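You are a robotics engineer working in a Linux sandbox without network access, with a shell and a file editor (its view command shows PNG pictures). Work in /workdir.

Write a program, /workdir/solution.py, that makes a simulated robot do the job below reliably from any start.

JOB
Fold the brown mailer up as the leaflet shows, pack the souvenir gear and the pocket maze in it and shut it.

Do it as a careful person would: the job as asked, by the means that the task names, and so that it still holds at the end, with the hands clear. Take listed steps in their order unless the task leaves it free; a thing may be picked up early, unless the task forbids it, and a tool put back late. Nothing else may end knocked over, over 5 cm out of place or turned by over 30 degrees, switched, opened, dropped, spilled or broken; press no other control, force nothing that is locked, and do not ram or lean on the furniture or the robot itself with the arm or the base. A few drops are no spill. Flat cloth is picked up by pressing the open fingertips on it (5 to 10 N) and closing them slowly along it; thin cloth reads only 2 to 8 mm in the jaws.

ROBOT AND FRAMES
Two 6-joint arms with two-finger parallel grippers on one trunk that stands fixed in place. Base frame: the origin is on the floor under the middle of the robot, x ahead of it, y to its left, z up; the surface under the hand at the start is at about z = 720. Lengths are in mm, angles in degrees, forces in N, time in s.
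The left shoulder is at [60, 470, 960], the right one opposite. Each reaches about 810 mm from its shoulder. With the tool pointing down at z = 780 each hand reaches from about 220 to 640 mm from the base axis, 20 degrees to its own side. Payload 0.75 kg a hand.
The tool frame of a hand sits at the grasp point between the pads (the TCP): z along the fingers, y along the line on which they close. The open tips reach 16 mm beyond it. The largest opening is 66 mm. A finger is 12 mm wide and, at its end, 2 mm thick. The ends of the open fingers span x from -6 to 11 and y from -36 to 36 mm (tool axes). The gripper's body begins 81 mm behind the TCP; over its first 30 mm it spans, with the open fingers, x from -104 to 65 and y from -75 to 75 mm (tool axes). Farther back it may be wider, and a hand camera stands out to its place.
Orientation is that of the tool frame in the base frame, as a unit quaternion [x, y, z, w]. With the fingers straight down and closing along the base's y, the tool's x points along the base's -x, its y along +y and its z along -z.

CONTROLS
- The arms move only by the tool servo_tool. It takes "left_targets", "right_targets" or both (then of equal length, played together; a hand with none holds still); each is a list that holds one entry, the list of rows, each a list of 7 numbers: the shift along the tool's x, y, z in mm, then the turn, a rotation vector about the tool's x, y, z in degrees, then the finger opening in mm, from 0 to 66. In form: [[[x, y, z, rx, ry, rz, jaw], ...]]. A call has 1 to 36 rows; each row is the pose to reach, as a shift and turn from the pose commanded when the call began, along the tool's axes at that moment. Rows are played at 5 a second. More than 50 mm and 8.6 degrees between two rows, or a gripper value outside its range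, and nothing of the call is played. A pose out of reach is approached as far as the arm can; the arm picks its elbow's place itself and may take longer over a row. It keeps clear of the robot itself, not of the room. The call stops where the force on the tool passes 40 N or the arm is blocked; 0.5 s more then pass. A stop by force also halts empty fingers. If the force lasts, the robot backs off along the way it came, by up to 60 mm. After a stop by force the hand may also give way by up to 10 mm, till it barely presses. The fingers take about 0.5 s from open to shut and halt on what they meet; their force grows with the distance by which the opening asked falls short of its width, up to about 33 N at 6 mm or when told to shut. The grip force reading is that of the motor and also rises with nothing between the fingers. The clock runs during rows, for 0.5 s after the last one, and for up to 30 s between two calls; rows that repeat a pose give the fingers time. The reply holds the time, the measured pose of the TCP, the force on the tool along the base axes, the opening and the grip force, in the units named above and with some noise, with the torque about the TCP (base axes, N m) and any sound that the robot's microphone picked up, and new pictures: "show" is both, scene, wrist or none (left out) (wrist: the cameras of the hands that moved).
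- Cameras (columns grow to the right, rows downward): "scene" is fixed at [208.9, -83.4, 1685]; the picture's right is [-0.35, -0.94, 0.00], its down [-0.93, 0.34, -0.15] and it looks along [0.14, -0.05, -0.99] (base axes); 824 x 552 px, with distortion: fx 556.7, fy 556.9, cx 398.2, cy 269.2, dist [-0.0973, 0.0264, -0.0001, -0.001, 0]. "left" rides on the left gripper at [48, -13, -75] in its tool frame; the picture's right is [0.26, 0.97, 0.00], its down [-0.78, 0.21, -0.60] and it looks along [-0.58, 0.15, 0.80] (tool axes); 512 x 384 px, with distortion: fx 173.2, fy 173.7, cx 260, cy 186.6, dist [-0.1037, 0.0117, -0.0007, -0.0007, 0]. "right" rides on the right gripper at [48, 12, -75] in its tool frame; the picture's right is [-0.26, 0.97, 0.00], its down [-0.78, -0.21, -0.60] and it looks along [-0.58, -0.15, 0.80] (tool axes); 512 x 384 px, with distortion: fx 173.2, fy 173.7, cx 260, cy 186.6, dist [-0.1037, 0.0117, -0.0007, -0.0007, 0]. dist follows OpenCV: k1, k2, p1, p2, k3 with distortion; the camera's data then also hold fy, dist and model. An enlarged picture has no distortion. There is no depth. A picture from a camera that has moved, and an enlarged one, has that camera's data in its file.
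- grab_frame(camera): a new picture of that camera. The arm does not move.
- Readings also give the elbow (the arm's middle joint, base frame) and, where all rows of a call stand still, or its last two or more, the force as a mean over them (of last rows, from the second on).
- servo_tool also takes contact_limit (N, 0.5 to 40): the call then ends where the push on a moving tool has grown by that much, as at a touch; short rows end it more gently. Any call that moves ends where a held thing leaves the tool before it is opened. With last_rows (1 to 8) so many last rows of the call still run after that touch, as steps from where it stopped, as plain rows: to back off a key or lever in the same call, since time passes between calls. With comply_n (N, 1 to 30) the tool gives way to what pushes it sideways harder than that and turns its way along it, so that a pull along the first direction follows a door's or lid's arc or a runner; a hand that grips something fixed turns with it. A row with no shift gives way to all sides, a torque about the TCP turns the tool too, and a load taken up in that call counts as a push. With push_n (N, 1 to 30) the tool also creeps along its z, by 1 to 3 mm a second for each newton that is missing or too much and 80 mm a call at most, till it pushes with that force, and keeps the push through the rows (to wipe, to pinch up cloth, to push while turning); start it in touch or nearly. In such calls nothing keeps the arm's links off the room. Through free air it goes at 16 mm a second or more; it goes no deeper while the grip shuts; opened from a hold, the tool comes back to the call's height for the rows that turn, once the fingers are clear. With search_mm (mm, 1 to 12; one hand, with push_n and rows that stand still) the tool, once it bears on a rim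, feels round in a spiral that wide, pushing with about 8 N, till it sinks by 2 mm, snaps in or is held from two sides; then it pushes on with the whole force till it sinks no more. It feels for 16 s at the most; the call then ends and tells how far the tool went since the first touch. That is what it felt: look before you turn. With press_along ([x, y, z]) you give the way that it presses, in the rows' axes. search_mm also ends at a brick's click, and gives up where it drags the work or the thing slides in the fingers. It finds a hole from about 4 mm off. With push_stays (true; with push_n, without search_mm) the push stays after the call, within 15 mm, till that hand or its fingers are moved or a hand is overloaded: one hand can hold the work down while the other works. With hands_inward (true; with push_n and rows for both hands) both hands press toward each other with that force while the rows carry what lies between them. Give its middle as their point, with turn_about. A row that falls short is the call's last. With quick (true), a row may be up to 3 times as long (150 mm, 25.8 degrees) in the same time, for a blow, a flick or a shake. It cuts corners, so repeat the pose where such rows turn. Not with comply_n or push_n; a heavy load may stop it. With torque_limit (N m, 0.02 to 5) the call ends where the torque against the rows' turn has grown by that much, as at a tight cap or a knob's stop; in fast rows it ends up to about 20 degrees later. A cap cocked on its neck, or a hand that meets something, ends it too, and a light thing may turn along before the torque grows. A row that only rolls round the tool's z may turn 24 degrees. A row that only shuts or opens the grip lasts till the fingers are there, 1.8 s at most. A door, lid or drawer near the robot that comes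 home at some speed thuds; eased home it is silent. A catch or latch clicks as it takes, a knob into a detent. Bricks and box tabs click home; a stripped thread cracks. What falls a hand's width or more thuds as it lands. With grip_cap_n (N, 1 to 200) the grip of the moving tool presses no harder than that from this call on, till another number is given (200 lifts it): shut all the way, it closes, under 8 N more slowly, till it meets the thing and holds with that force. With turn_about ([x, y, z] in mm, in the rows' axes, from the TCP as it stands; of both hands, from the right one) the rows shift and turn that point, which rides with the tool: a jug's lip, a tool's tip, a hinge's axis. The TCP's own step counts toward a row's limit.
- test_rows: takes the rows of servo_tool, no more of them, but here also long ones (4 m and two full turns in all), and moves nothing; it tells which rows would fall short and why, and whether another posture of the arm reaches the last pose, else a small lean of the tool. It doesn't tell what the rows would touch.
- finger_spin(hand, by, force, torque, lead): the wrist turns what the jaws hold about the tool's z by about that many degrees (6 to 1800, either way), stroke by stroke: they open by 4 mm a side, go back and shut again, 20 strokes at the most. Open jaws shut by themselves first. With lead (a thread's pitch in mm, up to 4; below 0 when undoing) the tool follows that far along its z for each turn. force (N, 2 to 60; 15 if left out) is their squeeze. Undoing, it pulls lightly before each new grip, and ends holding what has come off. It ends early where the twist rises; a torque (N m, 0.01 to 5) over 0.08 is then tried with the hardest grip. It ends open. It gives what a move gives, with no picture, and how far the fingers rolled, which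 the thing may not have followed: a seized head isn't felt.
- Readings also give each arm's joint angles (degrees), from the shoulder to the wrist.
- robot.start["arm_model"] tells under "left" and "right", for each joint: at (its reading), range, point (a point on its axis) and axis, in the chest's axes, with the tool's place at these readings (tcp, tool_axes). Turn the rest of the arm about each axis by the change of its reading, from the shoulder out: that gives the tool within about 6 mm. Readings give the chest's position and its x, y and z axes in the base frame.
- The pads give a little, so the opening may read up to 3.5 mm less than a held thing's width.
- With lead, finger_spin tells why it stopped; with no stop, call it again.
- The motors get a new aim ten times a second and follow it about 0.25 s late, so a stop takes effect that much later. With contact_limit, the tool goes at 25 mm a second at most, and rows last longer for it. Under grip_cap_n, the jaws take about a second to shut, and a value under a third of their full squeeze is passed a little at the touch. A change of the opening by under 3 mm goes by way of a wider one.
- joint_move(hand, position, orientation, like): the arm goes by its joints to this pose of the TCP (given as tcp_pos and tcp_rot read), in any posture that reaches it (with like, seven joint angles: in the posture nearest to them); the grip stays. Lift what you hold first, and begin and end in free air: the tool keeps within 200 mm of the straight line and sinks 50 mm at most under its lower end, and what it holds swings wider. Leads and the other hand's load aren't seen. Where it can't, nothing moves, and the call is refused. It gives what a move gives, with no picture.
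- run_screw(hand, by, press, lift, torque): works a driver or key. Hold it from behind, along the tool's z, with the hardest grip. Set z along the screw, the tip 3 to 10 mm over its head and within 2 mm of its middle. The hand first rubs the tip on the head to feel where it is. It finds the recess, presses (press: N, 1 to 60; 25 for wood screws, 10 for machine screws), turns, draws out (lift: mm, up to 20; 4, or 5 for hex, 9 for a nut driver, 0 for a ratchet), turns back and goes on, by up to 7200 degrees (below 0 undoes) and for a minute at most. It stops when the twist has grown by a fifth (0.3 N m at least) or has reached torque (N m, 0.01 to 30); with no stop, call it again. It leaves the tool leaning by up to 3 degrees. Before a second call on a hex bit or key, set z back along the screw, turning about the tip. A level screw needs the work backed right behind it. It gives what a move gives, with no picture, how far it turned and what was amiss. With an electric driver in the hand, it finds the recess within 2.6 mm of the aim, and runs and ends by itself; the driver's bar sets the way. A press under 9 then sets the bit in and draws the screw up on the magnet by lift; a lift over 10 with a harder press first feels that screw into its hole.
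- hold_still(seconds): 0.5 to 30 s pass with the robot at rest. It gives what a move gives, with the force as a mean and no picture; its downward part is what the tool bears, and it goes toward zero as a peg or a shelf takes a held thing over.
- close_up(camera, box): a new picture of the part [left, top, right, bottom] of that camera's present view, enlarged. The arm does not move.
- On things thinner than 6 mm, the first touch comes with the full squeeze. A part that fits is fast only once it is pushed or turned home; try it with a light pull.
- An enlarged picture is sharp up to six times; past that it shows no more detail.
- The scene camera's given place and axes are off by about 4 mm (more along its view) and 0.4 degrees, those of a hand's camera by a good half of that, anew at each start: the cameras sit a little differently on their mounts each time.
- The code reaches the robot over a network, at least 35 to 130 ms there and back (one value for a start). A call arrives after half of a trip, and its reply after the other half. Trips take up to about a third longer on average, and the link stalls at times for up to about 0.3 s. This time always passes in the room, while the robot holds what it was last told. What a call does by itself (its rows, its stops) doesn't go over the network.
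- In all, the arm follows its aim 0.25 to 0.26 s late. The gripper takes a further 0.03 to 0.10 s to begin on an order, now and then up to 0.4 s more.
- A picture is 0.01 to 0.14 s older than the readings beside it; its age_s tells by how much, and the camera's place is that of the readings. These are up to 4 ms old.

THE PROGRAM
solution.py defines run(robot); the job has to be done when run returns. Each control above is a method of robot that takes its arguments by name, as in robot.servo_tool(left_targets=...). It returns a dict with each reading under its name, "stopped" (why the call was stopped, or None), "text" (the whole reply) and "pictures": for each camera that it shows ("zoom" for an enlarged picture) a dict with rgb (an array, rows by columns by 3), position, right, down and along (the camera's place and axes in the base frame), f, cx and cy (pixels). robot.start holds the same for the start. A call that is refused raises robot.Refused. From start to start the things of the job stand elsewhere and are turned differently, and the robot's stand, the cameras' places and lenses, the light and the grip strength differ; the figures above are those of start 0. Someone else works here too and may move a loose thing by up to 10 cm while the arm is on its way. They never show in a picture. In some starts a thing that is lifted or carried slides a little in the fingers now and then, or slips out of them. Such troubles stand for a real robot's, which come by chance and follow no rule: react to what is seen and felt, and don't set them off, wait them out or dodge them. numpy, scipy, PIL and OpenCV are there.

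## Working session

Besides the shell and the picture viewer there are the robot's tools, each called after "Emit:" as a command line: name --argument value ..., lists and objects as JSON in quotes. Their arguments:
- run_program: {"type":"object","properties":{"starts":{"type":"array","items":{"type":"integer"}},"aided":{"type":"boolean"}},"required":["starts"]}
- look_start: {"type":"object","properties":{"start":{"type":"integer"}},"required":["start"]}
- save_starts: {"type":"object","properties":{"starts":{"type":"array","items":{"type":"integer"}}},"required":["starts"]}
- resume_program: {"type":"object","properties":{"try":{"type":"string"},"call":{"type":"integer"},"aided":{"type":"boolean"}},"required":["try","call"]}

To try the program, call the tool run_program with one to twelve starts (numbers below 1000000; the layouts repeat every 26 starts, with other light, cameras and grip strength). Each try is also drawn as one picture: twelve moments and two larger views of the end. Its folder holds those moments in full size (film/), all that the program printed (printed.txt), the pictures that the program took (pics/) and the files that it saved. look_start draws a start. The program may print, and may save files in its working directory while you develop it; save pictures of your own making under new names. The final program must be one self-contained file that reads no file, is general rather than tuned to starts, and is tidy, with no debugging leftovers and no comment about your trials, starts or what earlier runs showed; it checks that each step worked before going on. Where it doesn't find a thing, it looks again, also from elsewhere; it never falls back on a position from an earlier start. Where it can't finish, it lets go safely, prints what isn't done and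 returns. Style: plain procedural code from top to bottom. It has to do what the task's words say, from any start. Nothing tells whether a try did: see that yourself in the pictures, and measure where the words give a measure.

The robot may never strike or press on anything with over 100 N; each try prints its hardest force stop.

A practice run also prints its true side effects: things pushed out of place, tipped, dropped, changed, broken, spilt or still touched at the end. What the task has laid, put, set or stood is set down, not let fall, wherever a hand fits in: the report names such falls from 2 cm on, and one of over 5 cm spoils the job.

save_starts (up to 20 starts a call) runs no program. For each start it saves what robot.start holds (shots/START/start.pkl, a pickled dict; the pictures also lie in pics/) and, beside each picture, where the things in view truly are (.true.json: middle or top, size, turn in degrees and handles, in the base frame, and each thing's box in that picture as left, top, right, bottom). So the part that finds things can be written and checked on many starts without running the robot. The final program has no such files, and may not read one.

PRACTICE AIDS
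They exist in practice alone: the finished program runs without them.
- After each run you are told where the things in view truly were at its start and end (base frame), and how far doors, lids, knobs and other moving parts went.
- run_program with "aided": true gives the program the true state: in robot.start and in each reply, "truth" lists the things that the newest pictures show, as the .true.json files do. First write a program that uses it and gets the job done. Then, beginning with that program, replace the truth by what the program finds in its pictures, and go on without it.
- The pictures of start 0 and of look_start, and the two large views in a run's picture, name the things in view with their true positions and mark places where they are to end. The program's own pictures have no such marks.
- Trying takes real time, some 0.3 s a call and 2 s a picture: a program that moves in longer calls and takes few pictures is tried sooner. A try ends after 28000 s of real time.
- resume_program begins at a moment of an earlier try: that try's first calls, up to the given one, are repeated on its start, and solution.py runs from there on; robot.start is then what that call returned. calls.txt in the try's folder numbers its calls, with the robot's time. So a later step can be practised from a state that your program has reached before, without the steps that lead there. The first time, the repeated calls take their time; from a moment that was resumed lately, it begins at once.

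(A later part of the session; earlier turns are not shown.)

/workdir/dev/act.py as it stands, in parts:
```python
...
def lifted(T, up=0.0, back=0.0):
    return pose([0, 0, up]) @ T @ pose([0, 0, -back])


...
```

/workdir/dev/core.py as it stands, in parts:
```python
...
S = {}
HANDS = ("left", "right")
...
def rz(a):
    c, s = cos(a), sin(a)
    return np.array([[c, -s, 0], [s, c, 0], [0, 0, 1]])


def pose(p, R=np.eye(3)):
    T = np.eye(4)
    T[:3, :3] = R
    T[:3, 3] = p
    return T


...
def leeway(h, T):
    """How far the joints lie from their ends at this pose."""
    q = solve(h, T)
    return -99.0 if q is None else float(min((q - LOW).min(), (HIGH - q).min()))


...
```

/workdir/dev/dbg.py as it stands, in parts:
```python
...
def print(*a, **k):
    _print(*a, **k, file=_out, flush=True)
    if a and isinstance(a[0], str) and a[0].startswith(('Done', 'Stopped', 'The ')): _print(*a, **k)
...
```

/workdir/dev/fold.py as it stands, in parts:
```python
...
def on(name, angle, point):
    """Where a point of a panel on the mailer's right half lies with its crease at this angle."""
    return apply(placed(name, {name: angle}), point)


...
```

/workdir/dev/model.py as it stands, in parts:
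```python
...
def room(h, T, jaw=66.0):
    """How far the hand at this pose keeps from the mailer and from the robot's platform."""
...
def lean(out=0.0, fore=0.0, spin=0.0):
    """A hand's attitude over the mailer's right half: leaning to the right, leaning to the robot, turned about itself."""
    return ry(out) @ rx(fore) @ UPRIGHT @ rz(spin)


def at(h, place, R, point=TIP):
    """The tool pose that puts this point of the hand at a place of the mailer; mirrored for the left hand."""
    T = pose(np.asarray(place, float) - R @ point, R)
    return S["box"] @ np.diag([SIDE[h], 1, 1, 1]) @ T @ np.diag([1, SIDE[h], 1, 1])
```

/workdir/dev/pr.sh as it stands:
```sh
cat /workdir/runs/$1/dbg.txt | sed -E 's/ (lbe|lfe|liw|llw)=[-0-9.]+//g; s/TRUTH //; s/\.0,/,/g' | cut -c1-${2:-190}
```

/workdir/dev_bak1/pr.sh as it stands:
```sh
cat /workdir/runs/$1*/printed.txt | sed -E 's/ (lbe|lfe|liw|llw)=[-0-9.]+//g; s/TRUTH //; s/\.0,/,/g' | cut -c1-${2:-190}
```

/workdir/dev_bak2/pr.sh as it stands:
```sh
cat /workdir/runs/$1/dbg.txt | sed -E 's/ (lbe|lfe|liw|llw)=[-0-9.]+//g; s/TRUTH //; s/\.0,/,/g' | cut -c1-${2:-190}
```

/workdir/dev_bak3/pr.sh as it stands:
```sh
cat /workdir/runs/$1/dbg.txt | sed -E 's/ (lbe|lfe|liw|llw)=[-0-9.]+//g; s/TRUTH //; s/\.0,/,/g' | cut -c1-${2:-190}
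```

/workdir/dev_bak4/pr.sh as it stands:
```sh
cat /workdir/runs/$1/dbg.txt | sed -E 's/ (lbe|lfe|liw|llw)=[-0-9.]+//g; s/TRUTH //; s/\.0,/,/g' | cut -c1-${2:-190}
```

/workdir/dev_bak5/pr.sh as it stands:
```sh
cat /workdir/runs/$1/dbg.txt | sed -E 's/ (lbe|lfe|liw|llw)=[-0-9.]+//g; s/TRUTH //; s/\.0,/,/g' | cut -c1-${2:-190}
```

Emit:
run_program --starts '[11,20,13]' --aided true

```text
start 11: the program ran to its end; ended at 1098 s after 536 calls; force stops 0; side effects: none; picture: runs/076_start11/film.png
truly, at the start (base frame, mm): brown mailer middle [365.0, 141.0, 721.0], turned -97.0 degrees; souvenir gear middle [373.0, -141.0, 728.0], turned 166.0 degrees; brown mailer inside top [369.0, 141.0, 723.0], turned -97.0 degrees; pocket maze middle [608.0, -125.0, 728.0], turned -67.0 degrees; brown mailer right inner wall middle [343.0, -40.0, 721.0], turned to 0.0 degrees (shut 90.0, open 0.0); brown mailer right wall top middle [347.0, -8.0, 721.0], turned to 0.0 degrees (shut 90.0, open 0.0); brown mailer right outer wall middle [351.0, 24.0, 721.0], turned to -0.0 degrees (shut 90.0, open 0.0); brown mailer left outer wall middle [379.0, 258.0, 721.0], turned to -0.0 degrees (shut 90.0, open 0.0); brown mailer right back ear middle [432.0, 24.0, 721.0], turned to 0.0 degrees (shut 90.0, open 0.0); brown mailer right front ear middle [272.0, 44.0, 721.0], turned to -0.0 degrees (shut 90.0, open 0.0); brown mailer left wall top middle [383.0, 291.0, 721.0], turned to 0.0 degrees (shut 90.0, open 0.0); brown mailer left front ear middle [298.0, 258.0, 721.0], turned to -0.0 degrees (shut 90.0, open 0.0); brown mailer left back ear middle [458.0, 239.0, 721.0], turned to 0.0 degrees (shut 90.0, open 0.0); brown mailer front wall middle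 [284.0, 151.0, 721.0], turned to 0.0 degrees (shut 90.0, open 0.0); brown mailer back wall middle [446.0, 131.0, 721.0], turned to -0.0 degrees (shut 90.0, open 0.0); brown mailer left inner wall middle [387.0, 323.0, 721.0], turned to 0.0 degrees (shut 90.0, open 0.0)
truly, at the end (base frame, mm): brown mailer middle [381.0, 29.0, 721.0], turned -95.0 degrees; souvenir gear middle [488.0, -132.0, 728.0], turned 159.0 degrees; brown mailer inside top [385.0, 29.0, 723.0], turned -95.0 degrees; pocket maze middle [520.0, -72.0, 728.0], turned -27.0 degrees; brown mailer left inner wall middle [396.0, 181.0, 790.0], turned to 16.1 degrees (shut 90.0, open 0.0); brown mailer left wall top middle [394.0, 164.0, 763.0], turned to 1.0 degrees (shut 90.0, open 0.0); brown mailer left lid wing middle [458.0, 120.0, 831.0], turned to 17.6 degrees (shut 90.0, open 0.0); brown mailer left front ear middle [357.0, 121.0, 752.0], turned to 79.3 degrees (shut 90.0, open 0.0); brown mailer left outer wall middle [392.0, 139.0, 741.0], turned to 41.8 degrees (shut 90.0, open 0.0); brown mailer right wall top middle [369.0, -97.0, 770.0], turned to 33.0 degrees (shut 90.0, open 0.0); brown mailer right inner wall middle [371.0, -74.0, 791.0], turned to 59.8 degrees (shut 90.0, open 0.0); brown mailer left back ear middle [425.0, 114.0, 753.0], turned to 81.3 degrees (shut 90.0, open 0.0); brown mailer right lid wing middle [445.0, -76.0, 830.0], turned to 1.4 degrees (shut 90.0, open 0.0); brown mailer right outer wall middle [371.0, -77.0, 744.0], turned to 50.0 degrees (shut 90.0, open 0.0); brown mailer right front ear middle [340.0, -54.0, 752.0], turned to 83.8 degrees (shut 90.0, open 0.0); brown mailer right back ear middle [408.0, -62.0, 753.0], turned to 81.1 degrees (shut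 90.0, open 0.0)
truly, parts that move: brown mailer right inner wall turns from 90 (shut) to 0 (open) degrees: 0 at the start, -0.1 to 109.1 on the way, 59.8 at the end; brown mailer right wall top turns from 90 (shut) to 0 (open) degrees: 0 at the start, 0 to 81.6 on the way, 33 at the end; brown mailer right outer wall turns from 90 (shut) to 0 (open) degrees: -0 at the start, -0.2 to 90.5 on the way, 50 at the end; brown mailer left outer wall turns from 90 (shut) to 0 (open) degrees: -0 at the start, -0.2 to 88.1 on the way, 41.8 at the end; brown mailer right back ear turns from 90 (shut) to 0 (open) degrees: 0 at the start, -17.8 to 139 on the way, 81.1 at the end; brown mailer right front ear turns from 90 (shut) to 0 (open) degrees: -0 at the start, -17 to 143.7 on the way, 83.8 at the end; brown mailer left wall top turns from 90 (shut) to 0 (open) degrees: 0 at the start, 0 to 8.1 on the way, 1 at the end; brown mailer left front ear turns from 90 (shut) to 0 (open) degrees: -0 at the start, -17 to 136.3 on the way, 79.3 at the end
The step broke off: the right wall is not rolled over
The step broke off: the right wall is not rolled over
The right hand is not back at rest: stopped in row 4 (right hand): the arm was blocked; the commanded pose is now the measured one
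The step broke off: the right wall is not rolled over
The right hand is not back at rest: stopped in row 4 (right hand): the arm was blocked; the commanded pose is now the measured one
Stopped: the right wall's tabs are not in their slots. Not done: fold the mailer; pack the gear and the maze; shut the mailer

start 20: the program ran to its end; ended at 1082 s after 537 calls; force stops 0; side effects: none; picture: runs/076_start20/film.png
truly, at the start (base frame, mm): brown mailer middle [305.0, 98.0, 721.0], turned -91.0 degrees; souvenir gear middle [334.0, -167.0, 728.0], turned -11.0 degrees; brown mailer inside top [309.0, 98.0, 723.0], turned -91.0 degrees; pocket maze middle [474.0, -200.0, 728.0], turned 162.0 degrees; brown mailer left back ear middle [387.0, 205.0, 721.0], turned to 0.0 degrees (shut 90.0, open 0.0); brown mailer left outer wall middle [306.0, 216.0, 721.0], turned to -0.0 degrees (shut 90.0, open 0.0); brown mailer back wall middle [387.0, 97.0, 721.0], turned to -0.0 degrees (shut 90.0, open 0.0); brown mailer left lid wing middle [469.0, 194.0, 721.0], turned to 0.0 degrees (shut 90.0, open 0.0); brown mailer left wall top middle [306.0, 249.0, 721.0], turned to 0.0 degrees (shut 90.0, open 0.0); brown mailer left inner wall middle [307.0, 281.0, 721.0], turned to 0.0 degrees (shut 90.0, open 0.0); brown mailer lid middle [467.0, 96.0, 721.0], turned to -0.0 degrees (shut 90.0, open 0.0); brown mailer left front ear middle [225.0, 207.0, 721.0], turned to -0.0 degrees (shut 90.0, open 0.0); brown mailer front wall middle [223.0, 99.0, 721.0], turned to 0.0 degrees (shut 90.0, open 0.0); brown mailer tuck flap middle [544.0, 95.0, 721.0], turned to -0.0 degrees (shut 90.0, open 0.0); brown mailer right back ear middle [384.0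, -11.0, 721.0], turned to 0.0 degrees (shut 90.0, open 0.0); brown mailer right lid wing middle [466.0, -3.0, 721.0], turned to 0.0 degrees (shut 90.0, open 0.0)
truly, at the end (base frame, mm): brown mailer middle [390.0, 15.0, 721.0], turned -87.0 degrees; brown mailer inside top [394.0, 15.0, 723.0], turned -87.0 degrees; pocket maze middle [488.0, -130.0, 728.0], turned 168.0 degrees; brown mailer left inner wall middle [383.0, 169.0, 789.0], turned to 14.8 degrees (shut 90.0, open 0.0); brown mailer left wall top middle [384.0, 150.0, 762.0], turned to 1.0 degrees (shut 90.0, open 0.0); brown mailer left lid wing middle [454.0, 116.0, 831.0], turned to 14.8 degrees (shut 90.0, open 0.0); brown mailer right wall top middle [396.0, -112.0, 771.0], turned to 26.7 degrees (shut 90.0, open 0.0); purple plug middle [350.0, 468.0, 728.0], turned -90.0 degrees; brown mailer right inner wall middle [395.0, -88.0, 790.0], turned to 68.6 degrees (shut 90.0, open 0.0); brown mailer left outer wall middle [385.0, 125.0, 741.0], turned to 40.6 degrees (shut 90.0, open 0.0); brown mailer left front ear middle [352.0, 101.0, 752.0], turned to 81.6 degrees (shut 90.0, open 0.0); brown mailer left back ear middle [421.0, 105.0, 753.0], turned to 80.9 degrees (shut 90.0, open 0.0); brown mailer right lid wing middle [469.0, -80.0, 830.0], turned to -1.4 degrees (shut 90.0, open 0.0); brown mailer right outer wall middle [395.0, -92.0, 745.0], turned to 50.9 degrees (shut 90.0, open 0.0); brown mailer right front ear middle [361.0, -75.0, 752.0], turned to 82.5 degrees (shut 90.0, open 0.0); purple lead middle [243.0, 505.0, 723.0]
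truly, parts that move: brown mailer left back ear turns from 90 (shut) to 0 (open) degrees: 0 at the start, -17.4 to 139.4 on the way, 80.9 at the end; brown mailer left outer wall turns from 90 (shut) to 0 (open) degrees: -0 at the start, -0.2 to 86.3 on the way, 40.6 at the end; brown mailer back wall turns from 90 (shut) to 0 (open) degrees: -0 at the start, -0.1 to 143.4 on the way, 79 at the end; brown mailer left lid wing turns from 90 (shut) to 0 (open) degrees: 0 at the start, 0 to 36.8 on the way, 14.8 at the end; brown mailer left wall top turns from 90 (shut) to 0 (open) degrees: 0 at the start, -0.3 to 9.1 on the way, 1 at the end; brown mailer left inner wall turns from 90 (shut) to 0 (open) degrees: 0 at the start, 0 to 36.4 on the way, 14.8 at the end; brown mailer lid turns from 90 (shut) to 0 (open) degrees: -0 at the start, -1.3 to 6.2 on the way, -0.6 at the end; brown mailer left front ear turns from 90 (shut) to 0 (open) degrees: -0 at the start, -12.9 to 140.1 on the way, 81.6 at the end
The step broke off: the right wall is not rolled over
The step broke off: the right wall is not rolled over
The step broke off: the right wall is not rolled over
The right hand is not back at rest: stopped in row 4 (right hand): the arm was blocked; the commanded pose is now the measured one
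Stopped: the right wall's tabs are not in their slots. Not done: fold the mailer; pack the gear and the maze; shut the mailer

start 13: the program ran to its end; ended at 1453 s after 731 calls; force stops 0; side effects: none; picture: runs/076_start13/film.png
truly, at the start (base frame, mm): brown mailer middle [369.0, 113.0, 722.0], turned -69.0 degrees; souvenir gear middle [355.0, -179.0, 728.0], turned 82.0 degrees; brown mailer inside top [373.0, 115.0, 723.0], turned -69.0 degrees; pocket maze middle [478.0, -153.0, 728.0], turned -95.0 degrees; brown mailer left outer wall middle [327.0, 223.0, 722.0], turned to -0.0 degrees (shut 90.0, open 0.0); brown mailer left back ear middle [406.0, 243.0, 722.0], turned to -0.0 degrees (shut 90.0, open 0.0); brown mailer back wall middle [446.0, 143.0, 722.0], turned to -0.0 degrees (shut 90.0, open 0.0); brown mailer left wall top middle [315.0, 254.0, 722.0], turned to -0.0 degrees (shut 90.0, open 0.0); brown mailer left front ear middle [255.0, 185.0, 722.0], turned to -0.0 degrees (shut 90.0, open 0.0); brown mailer left inner wall middle [303.0, 284.0, 722.0], turned to -0.0 degrees (shut 90.0, open 0.0); brown mailer front wall middle [293.0, 84.0, 722.0], turned to -0.0 degrees (shut 90.0, open 0.0); brown mailer left lid wing middle [486.0, 263.0, 722.0], turned to -0.0 degrees (shut 90.0, open 0.0); brown mailer right inner wall middle [435.0, -58.0, 722.0], turned to -0.0 degrees (shut 90.0, open 0.0); brown mailer lid middle [521.0, 171.0, 722.0], turned to 0.0 degrees (shut 90.0, open 0.0); brown mailer right wall top middle [423.0, -28.0, 722.0], turned to -0.0 degrees (shut 90.0, open 0.0); brown mailer right front ear middle [332.0, -17.0, 722.0], turned to -0.0 degrees (shut 90.0, open 0.0)
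truly, at the end (base frame, mm): brown mailer left wall top middle [335.0, 132.0, 781.0], turned to 83.0 degrees (shut 90.0, open 0.0); brown mailer left outer wall middle [335.0, 135.0, 751.0], turned to 89.6 degrees (shut 90.0, open 0.0); brown mailer left inner wall middle [335.0, 128.0, 752.0], turned to 96.3 degrees (shut 90.0, open 0.0); brown mailer left lid wing middle [336.0, 123.0, 757.0], turned to 93.4 degrees (shut 90.0, open 0.0); brown mailer lid middle [339.0, 47.0, 778.0], turned to 91.3 degrees (shut 90.0, open 0.0); brown mailer right wall top middle [344.0, -38.0, 781.0], turned to 79.3 degrees (shut 90.0, open 0.0); brown mailer right outer wall middle [344.0, -42.0, 751.0], turned to 89.6 degrees (shut 90.0, open 0.0); brown mailer tuck flap middle [289.0, 44.0, 750.0], turned to 88.3 degrees (shut 90.0, open 0.0); brown mailer front wall middle [286.0, 44.0, 751.0], turned to 89.0 degrees (shut 90.0, open 0.0); brown mailer right inner wall middle [343.0, -34.0, 753.0], turned to 99.9 degrees (shut 90.0, open 0.0); brown mailer back wall middle [391.0, 50.0, 751.0], turned to 91.3 degrees (shut 90.0, open 0.0)
truly, parts that move: brown mailer left outer wall turns from 90 (shut) to 0 (open) degrees: -0 at the start, -0.2 to 90.5 on the way, 89.6 at the end; brown mailer left back ear turns from 90 (shut) to 0 (open) degrees: -0 at the start, -16.8 to 138.1 on the way, 89.5 at the end; brown mailer back wall turns from 90 (shut) to 0 (open) degrees: -0 at the start, -0.2 to 143.1 on the way, 91.3 at the end; brown mailer left wall top turns from 90 (shut) to 0 (open) degrees: -0 at the start, -0 to 90.7 on the way, 83 at the end; brown mailer left front ear turns from 90 (shut) to 0 (open) degrees: -0 at the start, -16.3 to 139.7 on the way,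 89.5 at the end; brown mailer left inner wall turns from 90 (shut) to 0 (open) degrees: -0 at the start, -0 to 108.2 on the way, 96.3 at the end; brown mailer front wall turns from 90 (shut) to 0 (open) degrees: -0 at the start, -0 to 142.3 on the way, 89 at the end; brown mailer left lid wing turns from 90 (shut) to 0 (open) degrees: -0 at the start, -0 to 159.7 on the way, 93.4 at the end
Done.
```

```bash
cd /workdir; for s in 11 20 13; do sh dev/pr.sh 076_start$s 150 | awk '/MARK raised/{p=1} /MARK closed/{exit} p' | grep -v "^  fit\|probe\|^survey\|detour\|pinched\|other hand" | sed -E 's/ (low|rfe|rlw|l)=[-0-9.]+//g' | head -16; echo; done; sh dev/pr.sh 076_start13 130 | awk '/MARK wings/{p=1} /MARK creased/{exit} p' | grep -v "probe\|detour" | sed -E 's/ (low|rfe|rlw|lwt|rwt|row|riw|rbe)=[-0-9.]+//g'
```

```text
MARK raised call 361 t 736.6
top [379, 32, 724.0] -93.0 2 bw=92.6 fw=92.6 rbe=87.9 riw=15.9 row=44.9
 r tip [ 66.2  50.1 101.7] err [ 0.2 -2.9 -2.2] rot [-0.3 -0.1  0.2] F [-5.4  9.6 -6.5] w 0.1 17.6
swept [379, 32, 722.0] -93.0 0 bw=81.2 fw=90.1 rbe=89.5 riw=63.8 row=90.1 rwt=70.2
 r tip [ 99.9 -32.2  43.2] err [-1.2 -3.5 -2. ] rot [-0.2  0.1  0.4] F [-5.4  2.2  7. ] w 66.0 0.4
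top [382, 31, 724.0] -93.0 3 bw=90.9 fw=92.6 rbe=86.9 riw=62.8 row=49.1 rwt=44.8
 r tip [ 66.4  52.3 100.2] err [ 0.4 -0.7 -3.7] rot [-0.4 -0.3  0. ] F [-5.7 10.1 -5.3] w 0.0 17.4
upright [382, 31, 722.0] -93.0 0 bw=82.3 fw=89.7 rbe=102.4 riw=66.7 row=68.1 rwt=48.1
 r tip [ 98.4 -30.8  52.5] err [-2.2 -2.1 -0.9] rot [0.1 0.3 0.1] F [ 8.6 -4.2  3. ] w 65.5 0.2
swept [382, 31, 721.0] -93.0 0 bw=83.9 fw=89.6 rbe=111.6 riw=69.7 row=72.0 rwt=45.2
 r tip [ 94.8 -31.   49.9] err [-6.3 -2.4  4.6] rot [ 0.2  1.1 -0.1] F [-5.1  3.9 12.7] w 65.7 1.0
squeezed [382, 31, 721.0] -93.0 0 bw=81.4 fw=89.8 rbe=84.5 riw=79.6 row=68.6 rwt=18.8
 r tip [ 84.7 -17.3  10. ] err [-1.3 -1.3 -1. ] rot [ 0.3 -0.2 -0. ] F [ 6.  -3.1  2.4] w 45.6 14.2
The step broke off: the right wall is not rolled over
top [380, 30, 724.0] -94.0 3 bw=90.5 fw=92.6 rbe=86.6 riw=62.5 row=48.9 rwt=34.6
 r tip [67.1 52.2 99.9] err [ 1.1 -0.8 -4. ] rot [ 0.  -0.4 -0.1] F [-3.8 10.1 -5.4] w 0.1 17.7

MARK raised call 362 t 718.7
top [378, 36, 724.0] -88.0 2 bw=90.7 fw=92.6 rbe=86.3 riw=16.0 row=43.8
 r tip [ 66.3  54.7 102. ] err [ 0.3  1.6 -1.9] rot [0.5 0.2 0.2] F [-5.  10.8 -5.8] w 0.3 24.9
swept [379, 36, 721.0] -88.0 0 fw=90.4 rbe=89.7 riw=57.3 row=90.2 rwt=67.0
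 r tip [ 98.2 -28.2  44.7] err [-3.   0.5 -0.6] rot [ 0.   0.4 -0.1] F [-0.1 -0.1  7.5] w 66.1 0.1
top [381, 32, 724.0] -88.0 3 bw=90.9 fw=92.6 rbe=86.8 riw=53.2 row=48.2 rwt=47.5
 r tip [ 66.   53.4 103.5] err [ 0.   0.4 -0.4] rot [0.4 0.1 0.1] F [-5.1 11.6 -5.4] w 0.0 22.9
upright [382, 31, 722.0] -88.0 0 bw=81.9 fw=89.6 rbe=91.1 riw=60.0 row=69.2 rwt=54.0
 r tip [ 98.8 -30.1  52.1] err [-1.9 -1.4 -1.3] rot [0.2 0.1 0.3] F [ 8.  -4.1  2.2] w 65.8 0.0
swept [382, 31, 721.0] -88.0 0 bw=82.8 fw=89.5 rbe=100.2 riw=69.6 row=74.0 rwt=45.3
 r tip [ 94.8 -30.1  48.4] err [-6.3 -1.5  3.2] rot [ 0.3  1.1 -0.1] F [-4.4  2.3 10.8] w 65.9 0.1
squeezed [382, 31, 721.0] -88.0 0 bw=83.1 fw=89.5 rbe=85.6 riw=74.8 row=70.8 rwt=17.3
 r tip [ 84.4 -16.9  10.4] err [-1.6 -0.9 -0.6] rot [ 0.3 -0.3  0.1] F [-0.9  1.2  5. ] w 47.1 13.8
The step broke off: the right wall is not rolled over
top [383, 30, 724.0] -88.0 3 bw=90.0 fw=92.6 rbe=86.1 riw=52.7 row=48.1 rwt=33.7
 r tip [ 66.6  54.9 103.6] err [ 0.6  1.9 -0.3] rot [ 0.6  0.3 -0.1] F [-3.6 11.8 -5.1] w 0.1 25.1

MARK raised call 366 t 715.9
top [378, 42, 723.0] -91.0 2 bw=91.1 fw=92.6 rbe=86.7 riw=15.4 row=43.6
 r tip [ 65.7  54.1 103.8] err [-0.3  1.1 -0.1] rot [0.1 0.6 0.1] F [-4.9  9.4 -6.6] w 0.0 23.4
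swept [379, 43, 721.0] -91.0 0 fw=90.7 rbe=89.8 riw=62.2 row=90.3 rwt=69.7
 r tip [100.7 -29.1  45.2] err [-0.4 -0.4 -0.1] rot [-0.   0.1  0. ] F [ 1.5 -0.8  9.9] w 65.9 0.0
top [380, 42, 724.0] -91.0 3 bw=90.7 fw=92.6 rbe=86.7 riw=49.3 row=48.7 rwt=48.2
 r tip [ 66.3  53.6 102.8] err [ 0.3  0.6 -1.1] rot [ 0.1  0.4 -0.1] F [-6.3 11.1 -6.6] w 0.0 26.0
upright [381, 42, 722.0] -91.0 0 fw=90.3 rbe=87.3 riw=56.5 row=68.9 rwt=56.9
 r tip [ 98.9 -30.8  51.9] err [-1.8 -2.2 -1.5] rot [ 0.2 -0.   0.2] F [ 9.4 -4.8  3.1] w 65.7 0.0
swept [381, 42, 721.0] -91.0 0 fw=90.2 rbe=93.5 riw=68.4 row=72.7 rwt=46.5
 r tip [ 95.5 -31.1  48.7] err [-5.6 -2.5  3.5] rot [0.2 1.  0.2] F [-5.4  3.1 12.3] w 65.8 0.4
squeezed [384, 44, 721.0] -90.0 0 bw=85.6 fw=90.2 rbe=89.9 riw=108.8 row=90.4 rwt=68.8
 r tip [ 82.  -12.1  14.5] err [-4.   3.9  3.5] rot [0.3 0.7 0. ] F [ 8.2 -0.1  0.7] w 11.3 9.5
TEXT 430 ['heard: click, click']
rocked [382, 43, 722.0] -91.0 0 bw=85.5 fw=90.1 rbe=90.0 riw=100.8 row=90.4 rwt=79.5
 r tip [ 84.6 -15.2  13.9] err [-1.4  0.8  2.9] rot [-0.2  3.2 -0.4] F [15.2 -3.9  3.8] w 8.5 15.3

MARK wings call 641 t 1265.8
  fit left 0.91 [341.8  41.9] -89.2 moved [-1.  -2.4] b=80.9
survey [348, 46, 721.0] -88.0 0 bw=82.9 fw=90.9 tf=68.8
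lid (np.float64(37.0), 86) [263, 38, 721.0] -83.0 0 bw=82.9 fw=90.9 l=2.1 tf=68.8
 l tip [-12.1 -50.1 112.3] err [-0.5 -0.5 -1.1] rot [ 0.2  0.1 -0. ] F [-2.3  0.1  1.6] w 66.0 0.3
lid (66, 86) [263, 38, 723.0] -83.0 1 bw=82.9 tf=65.3
 l tip [ -9.4 -16.8 140.3] err [ 2.1 -1.3  0.6] rot [ 0.3 -0.3 -0.2] F [-8.6 -6.3 -1.2] w 65.9 0.5
  fit left 0.33 0.14 0.83 0.83 [258.6  37.8] -84.0 moved [  3.  -83.3] l=-0.0 b=82.1
survey [264, 39, 721.0] -83.0 0 bw=82.9 tf=55.1
  fit right 0.71 [258.1  38.7] -83.2 moved [-1.  -0.3] b=81.4
survey [264, 39, 721.0] -83.0 0 tf=55.1
press l tip [-87.   24.2  62.3] err [ 0.5  1.2 -0.7] rot [-0.1 -0.1  0.5] F [-4.4 -2.7 13.1] w 45.9 0.4
press r tip [85.4 13.8 64. ] err [-2.1  0.4  1. ] rot [-0.5  0.6  0.1] F [ 9.3 -4.7 16.2] w 46.1 0.1
shoved [340, 42, 721.0] -90.0 0 bw=83.0 fw=90.9
 l tip [-76.4 111.6  61.1] err [-0.4 -1.  -1.9] rot [-0.4 -0.1  0.3] F [-8.9 -9.5 15.1] w 46.5 2.1
 r tip [94.2 79.2 63.9] err [-2.4 -3.1  0.9] rot [-0.6  0.4 -0.4] F [  7.6 -11.9  17.4] w 47.0 2.4
  fit right 0.72 [338.  42.] -89.8 moved [-2. -0.] b=81.5
survey [344, 43, 721.0] -90.0 0 bw=83.0 fw=90.8 tf=55.2
press r tip [85.1 -4.2 63.7] err [-2.4  0.8  0.7] rot [-0.2  0.3 -0.5] F [ 8.8 -1.5 24.1] w 46.1 0.7
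  fit left 0.72 [339.3  39.1] -90.7 moved [2.9 1.3] b=81.9
survey [344, 44, 721.0] -90.0 0 bw=83.0 fw=90.8 tf=55.2
lid (np.float64(37.0), 86) [341, 45, 721.0] -88.0 0 bw=91.3 fw=90.8 l=46.2 tf=51.4
 l tip [-11.6 -45.4 116.7] err [-0.1  4.2  3.3] rot [ 0.6 -0.2  0.1] F [0.1 2.4 7. ] w 66.2 1.2
lid (66, 86) [341, 45, 721.0] -88.0 0 bw=91.3 fw=90.8 l=21.5 tf=56.2
 l tip [-10.7 -15.4 140.1] err [0.8 0.2 0.4] rot [-0.2 -0.  -0.1] F [-6.7 -5.4  0.8] w 65.9 0.0
  fit left 0.91 0.73 [335.1  43.9] -89.5 moved [-4.8 -4.2] l=20.8 b=91.4
survey [341, 46, 721.0] -88.0 0 bw=91.3 fw=90.8 l=21.5 tf=56.2
 None None None 
```

```bash
cd /workdir; for s in 35 38 47 48 33; do sh dev/pr.sh 075_start$s 250 | awk '/MARK raised/{p=1} /MARK closed/{exit} p' | grep "^swept\|^squeezed\|^rocked\|^pressed\|heard\|r tip" | tail -n +2 | sed -E 's/ (low|rfe|rlw|l|rbe)=[-0-9.]+//g; s/rot \[[^]]*\]//; s/^([a-z]+) \[[^]]*\]/\1/' | paste -sd' ' | sed -E 's/(swept|squeezed|rocked|pressed)/\n\1/g' | cut -c1-170; done; cat > dev/s9.py <<'E'
from ov import *
S.update(offset={h:np.zeros(6) for h in HANDS})
S['folds']={'front':90,'back':82}
for xy,yaw in (((372,30),-90),((382,30),-95),((365,35),-86)):
  S['box']=pose([*xy,720],rz(yaw))
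  for h in HANDS:
   for tilt,spin in ((12,180),(17,180),(17,183),(21,183)):
    path=[at(h, on("right outer", a, [141, -10, -1]), lean(tilt, 8, spin), (2.5, 33, 16)) for a in (38,60,90)]
    print(yaw,h,tilt,spin,[round(leeway(h,T)) for T in [lifted(path[0],0,80)]+path],[round(room(h,T)) for T in path[2:]])
E
cd dev; python s9.py
```

```text
swept -92.0 0 fw=90.0 riw=63.4 row=89.8 rwt=66.9  r tip [100.8 -29.1  45.4] err [-0.3 -0.4  0.2]  F [-2.5  2.5  8.7] w 66.0 0.1 
squeezed -92.0 0 bw=81.6 fw=90.0 riw=110.7 row=90.0 rwt=69.4  r tip [ 85.4 -18.3  11.1] err [-0.6 -2.3  0.1]  F [ 7.1 -5.   1.7] w 8.2 21.7 
rocked -92.0 0 bw=81.8 fw=89.9 riw=109.0 row=90.4 rwt=71.1  r tip [ 86.1 -18.2   9.7] err [ 0.1 -2.2 -1.3]  F [ 7.6 -5.2  7.6] w 9.3 17.1 
squeezed -92.0 0 bw=81.8 fw=89.8 riw=109.0 row=90.4 rwt=71.1  r tip [ 86.1 -18.1   9.7] err [ 0.1 -2.1 -1.3]  F [ 7.2 -4.4  7.7] w 9.3 17.3 
rocked -92.0 1 bw=82.0 fw=89.1 riw=107.6 row=90.4 rwt=72.6  r tip [ 86.9 -16.4   8.4] err [ 0.9 -0.4 -2.6]  F [ 6.5 -1.9  8.7] w 10.1 21.0 
squeezed -92.0 1 bw=82.0 fw=89.1 riw=107.7 row=90.5 rwt=72.5  r tip [ 86.8 -16.    8.7] err [ 0.8 -0.  -2.3]  F [1.5 0.5 9.4] w 10.0 33.0 
rocked -91.0 2 bw=82.1 fw=88.7 riw=106.4 row=90.5 rwt=73.8  r tip [ 87.6 -13.9  10.2] err [ 1.6  2.1 -0.8]  F [16.3 -4.7 14.8] w 10.2 33.4 press r tip [ 84.8 -25.9  62.2]
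pressed -93.0 0 bw=82.3 fw=89.6 riw=99.6 row=90.0 rwt=79.6 TEXT 442 ['heard: click, click']

swept -93.0 0 fw=89.8 riw=55.2 row=90.0 rwt=67.4  r tip [ 99.  -29.5  45.5] err [-2.1 -0.8  0.3]  F [-4.4  3.1  8.6] w 65.9 0.4 
squeezed -92.0 0 bw=81.9 fw=89.8 riw=110.0 row=90.0 rwt=70.1  r tip [ 84.  -15.1  12.7] err [-2.   0.9  1.7]  F [10.  -4.2  2.4] w 8.6 16.3 
rocked -93.0 0 bw=82.0 fw=89.8 riw=107.3 row=90.4 rwt=72.9  r tip [ 85.1 -16.8  10.7] err [-0.9 -0.8 -0.3]  F [ 9.6 -4.3  5.5] w 9.5 16.3 
squeezed -93.0 0 bw=82.0 fw=89.8 riw=107.4 row=90.4 rwt=72.8  r tip [ 85.  -16.6  10.7] err [-1.  -0.6 -0.3]  F [12.  -5.8  7.5] w 9.2 24.4 
rocked -93.0 0 bw=82.1 fw=89.8 riw=105.8 row=90.4 rwt=74.4  r tip [ 86.1 -17.2   8. ] err [ 0.1 -1.2 -3. ]  F [11.9 -5.9  7.9] w 10.1 24.2 
squeezed -93.0 0 bw=82.2 fw=89.8 riw=105.6 row=90.4 rwt=74.6  r tip [ 86.1 -17.    8. ] err [ 0.1 -1.  -3. ]  F [12.6 -3.9  7. ] w 10.5 23.8 TEXT 401 ['heard: click, clic
rocked -93.0 1 bw=82.4 fw=89.6 riw=100.6 row=90.5 rwt=79.8  r tip [ 87.5 -16.9   5.6] err [ 1.5 -0.9 -5.4]  F [14.7 -3.8  9.4] w 11.0 23.6 press r tip [ 86.4 -28.   61. ]
pressed -93.0 0 bw=82.4 fw=89.6 riw=100.5 row=89.6 rwt=78.7

swept -93.0 0 fw=90.0 riw=53.7 row=90.3 rwt=68.6  r tip [ 97.5 -27.5  45.1] err [-3.6  1.2 -0.2]  F [-5.   2.5  9. ] w 65.6 0.6 
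squeezed -92.0 0 bw=82.3 fw=89.7 riw=108.9 row=89.9 rwt=71.2  r tip [ 84.2 -15.2  11.7] err [-1.8  0.8  0.7]  F [ 5.  -3.9  3.6] w 8.8 15.3 
rocked -93.0 0 bw=82.3 fw=89.8 riw=104.8 row=90.4 rwt=75.4  r tip [ 85.2 -16.2  10. ] err [-0.8 -0.2 -1. ]  F [10.2 -5.1  5.7] w 9.5 14.2 
squeezed -93.0 0 bw=82.3 fw=89.8 riw=104.9 row=90.4 rwt=75.3  r tip [ 85.1 -16.1   9.9] err [-0.9 -0.1 -1.1]  F [ 7.3 -4.   5.9] w 9.5 22.7 
rocked -93.0 0 bw=82.5 fw=89.9 riw=102.7 row=90.4 rwt=77.7  r tip [ 85.5 -16.    7.8] err [-0.5 -0.  -3.2]  F [11.  -4.7  7.5] w 10.0 21.8 
squeezed -93.0 0 bw=82.5 fw=89.8 riw=102.5 row=90.4 rwt=77.8  r tip [ 85.5 -15.8   7.9] err [-0.5  0.2 -3.1]  F [11.2 -5.3  6.2] w 10.1 21.9 TEXT 430 ['heard: click, clic
rocked -92.0 1 bw=82.8 fw=89.0 riw=100.8 row=90.4 rwt=79.6  r tip [ 87.8 -15.5   5.5] err [ 1.8  0.5 -5.5]  F [13.5 -4.2 10.1] w 11.9 21.5 press r tip [ 83.3 -25.4  61.9]
pressed -94.0 0 fw=89.4 riw=98.1 row=89.8 rwt=81.1

swept -92.0 0 fw=90.1 riw=54.7 row=90.4 rwt=71.8  r tip [100.7 -31.1  44.4] err [-0.4 -2.4 -0.9]  F [0.9 0.1 9.2] w 66.1 0.2 
squeezed -92.0 0 bw=83.3 fw=89.8 riw=108.9 row=90.1 rwt=71.2  r tip [ 85.3 -19.6  11. ] err [-0.7 -3.6  0. ]  F [ 6.8 -4.   7.4] w 8.4 15.1 TEXT 396 ['heard: click, click
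rocked -92.0 0 bw=83.3 fw=89.6 riw=99.5 row=90.4 rwt=80.9  r tip [ 85.9 -19.7  10.2] err [-0.1 -3.7 -0.8]  F [ 8.7 -4.7  8.4] w 8.8 16.9 press r tip [ 85.2 -28.1  60.7] e
pressed -92.0 0 fw=89.4 riw=97.9 row=90.4 rwt=81.4

swept -90.0 0 fw=89.4 riw=42.6 row=90.3 rwt=78.5  r tip [ 98.9 -29.1  45. ] err [-2.3 -0.5 -0.2]  F [-2.3  0.5  8.6] w 65.9 0.2 
squeezed -91.0 0 bw=84.3 fw=89.4 riw=91.2 row=89.5 rwt=77.8  r tip [ 80.7 -19.3  11.1] err [-5.3 -3.3  0.1]  F [ 2.5 -1.6  5.9] w 19.2 12.9 TEXT 366 ['heard: click, click
rocked -90.0 0 bw=84.3 fw=89.0 riw=100.3 row=90.4 rwt=80.0  r tip [ 85.8 -18.4   9.1] err [-0.2 -2.4 -1.9]  F [13.5 -6.1  9.8] w 9.2 18.0 press r tip [ 83.2 -23.6  62. ] 
pressed -90.0 0 fw=88.8 riw=96.1 row=89.8 rwt=83.1
-90 left 12 180 [34, 25, 28, 32] [30]
-90 left 17 180 [25, 20, 23, 26] [29]
-90 left 17 183 [28, 20, 23, 26] [28]
-90 left 21 183 [18, 12, 19, 22] [28]
-90 right 12 180 [39, 31, 32, 30] [30]
-90 right 17 180 [33, 25, 28, 32] [29]
-90 right 17 183 [33, 25, 28, 32] [28]
-90 right 21 183 [28, 21, 24, 27] [28]
-95 left 12 180 [24, 23, 25, 29] [30]
-95 left 17 180 [15, 11, 16, 21] [29]
-95 left 17 183 [17, 14, 19, 24] [28]
-95 left 21 183 [8, 3, 9, 16] [28]
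-95 right 12 180 [40, 31, 32, 29] [30]
-95 right 17 180 [32, 24, 28, 32] [29]
-95 right 17 183 [33, 24, 28, 31] [28]
-95 right 21 183 [27, 20, 23, 27] [28]
-86 left 12 180 [34, 23, 26, 30] [30]
-86 left 17 180 [28, 17, 21, 24] [29]
-86 left 17 183 [28, 17, 21, 24] [28]
-86 left 21 183 [24, 14, 17, 20] [28]
-86 right 12 180 [36, 31, 32, 29] [30]
-86 right 17 180 [29, 26, 29, 32] [29]
-86 right 17 183 [31, 26, 29, 31] [28]
-86 right 21 183 [24, 21, 25, 28] [28]
```

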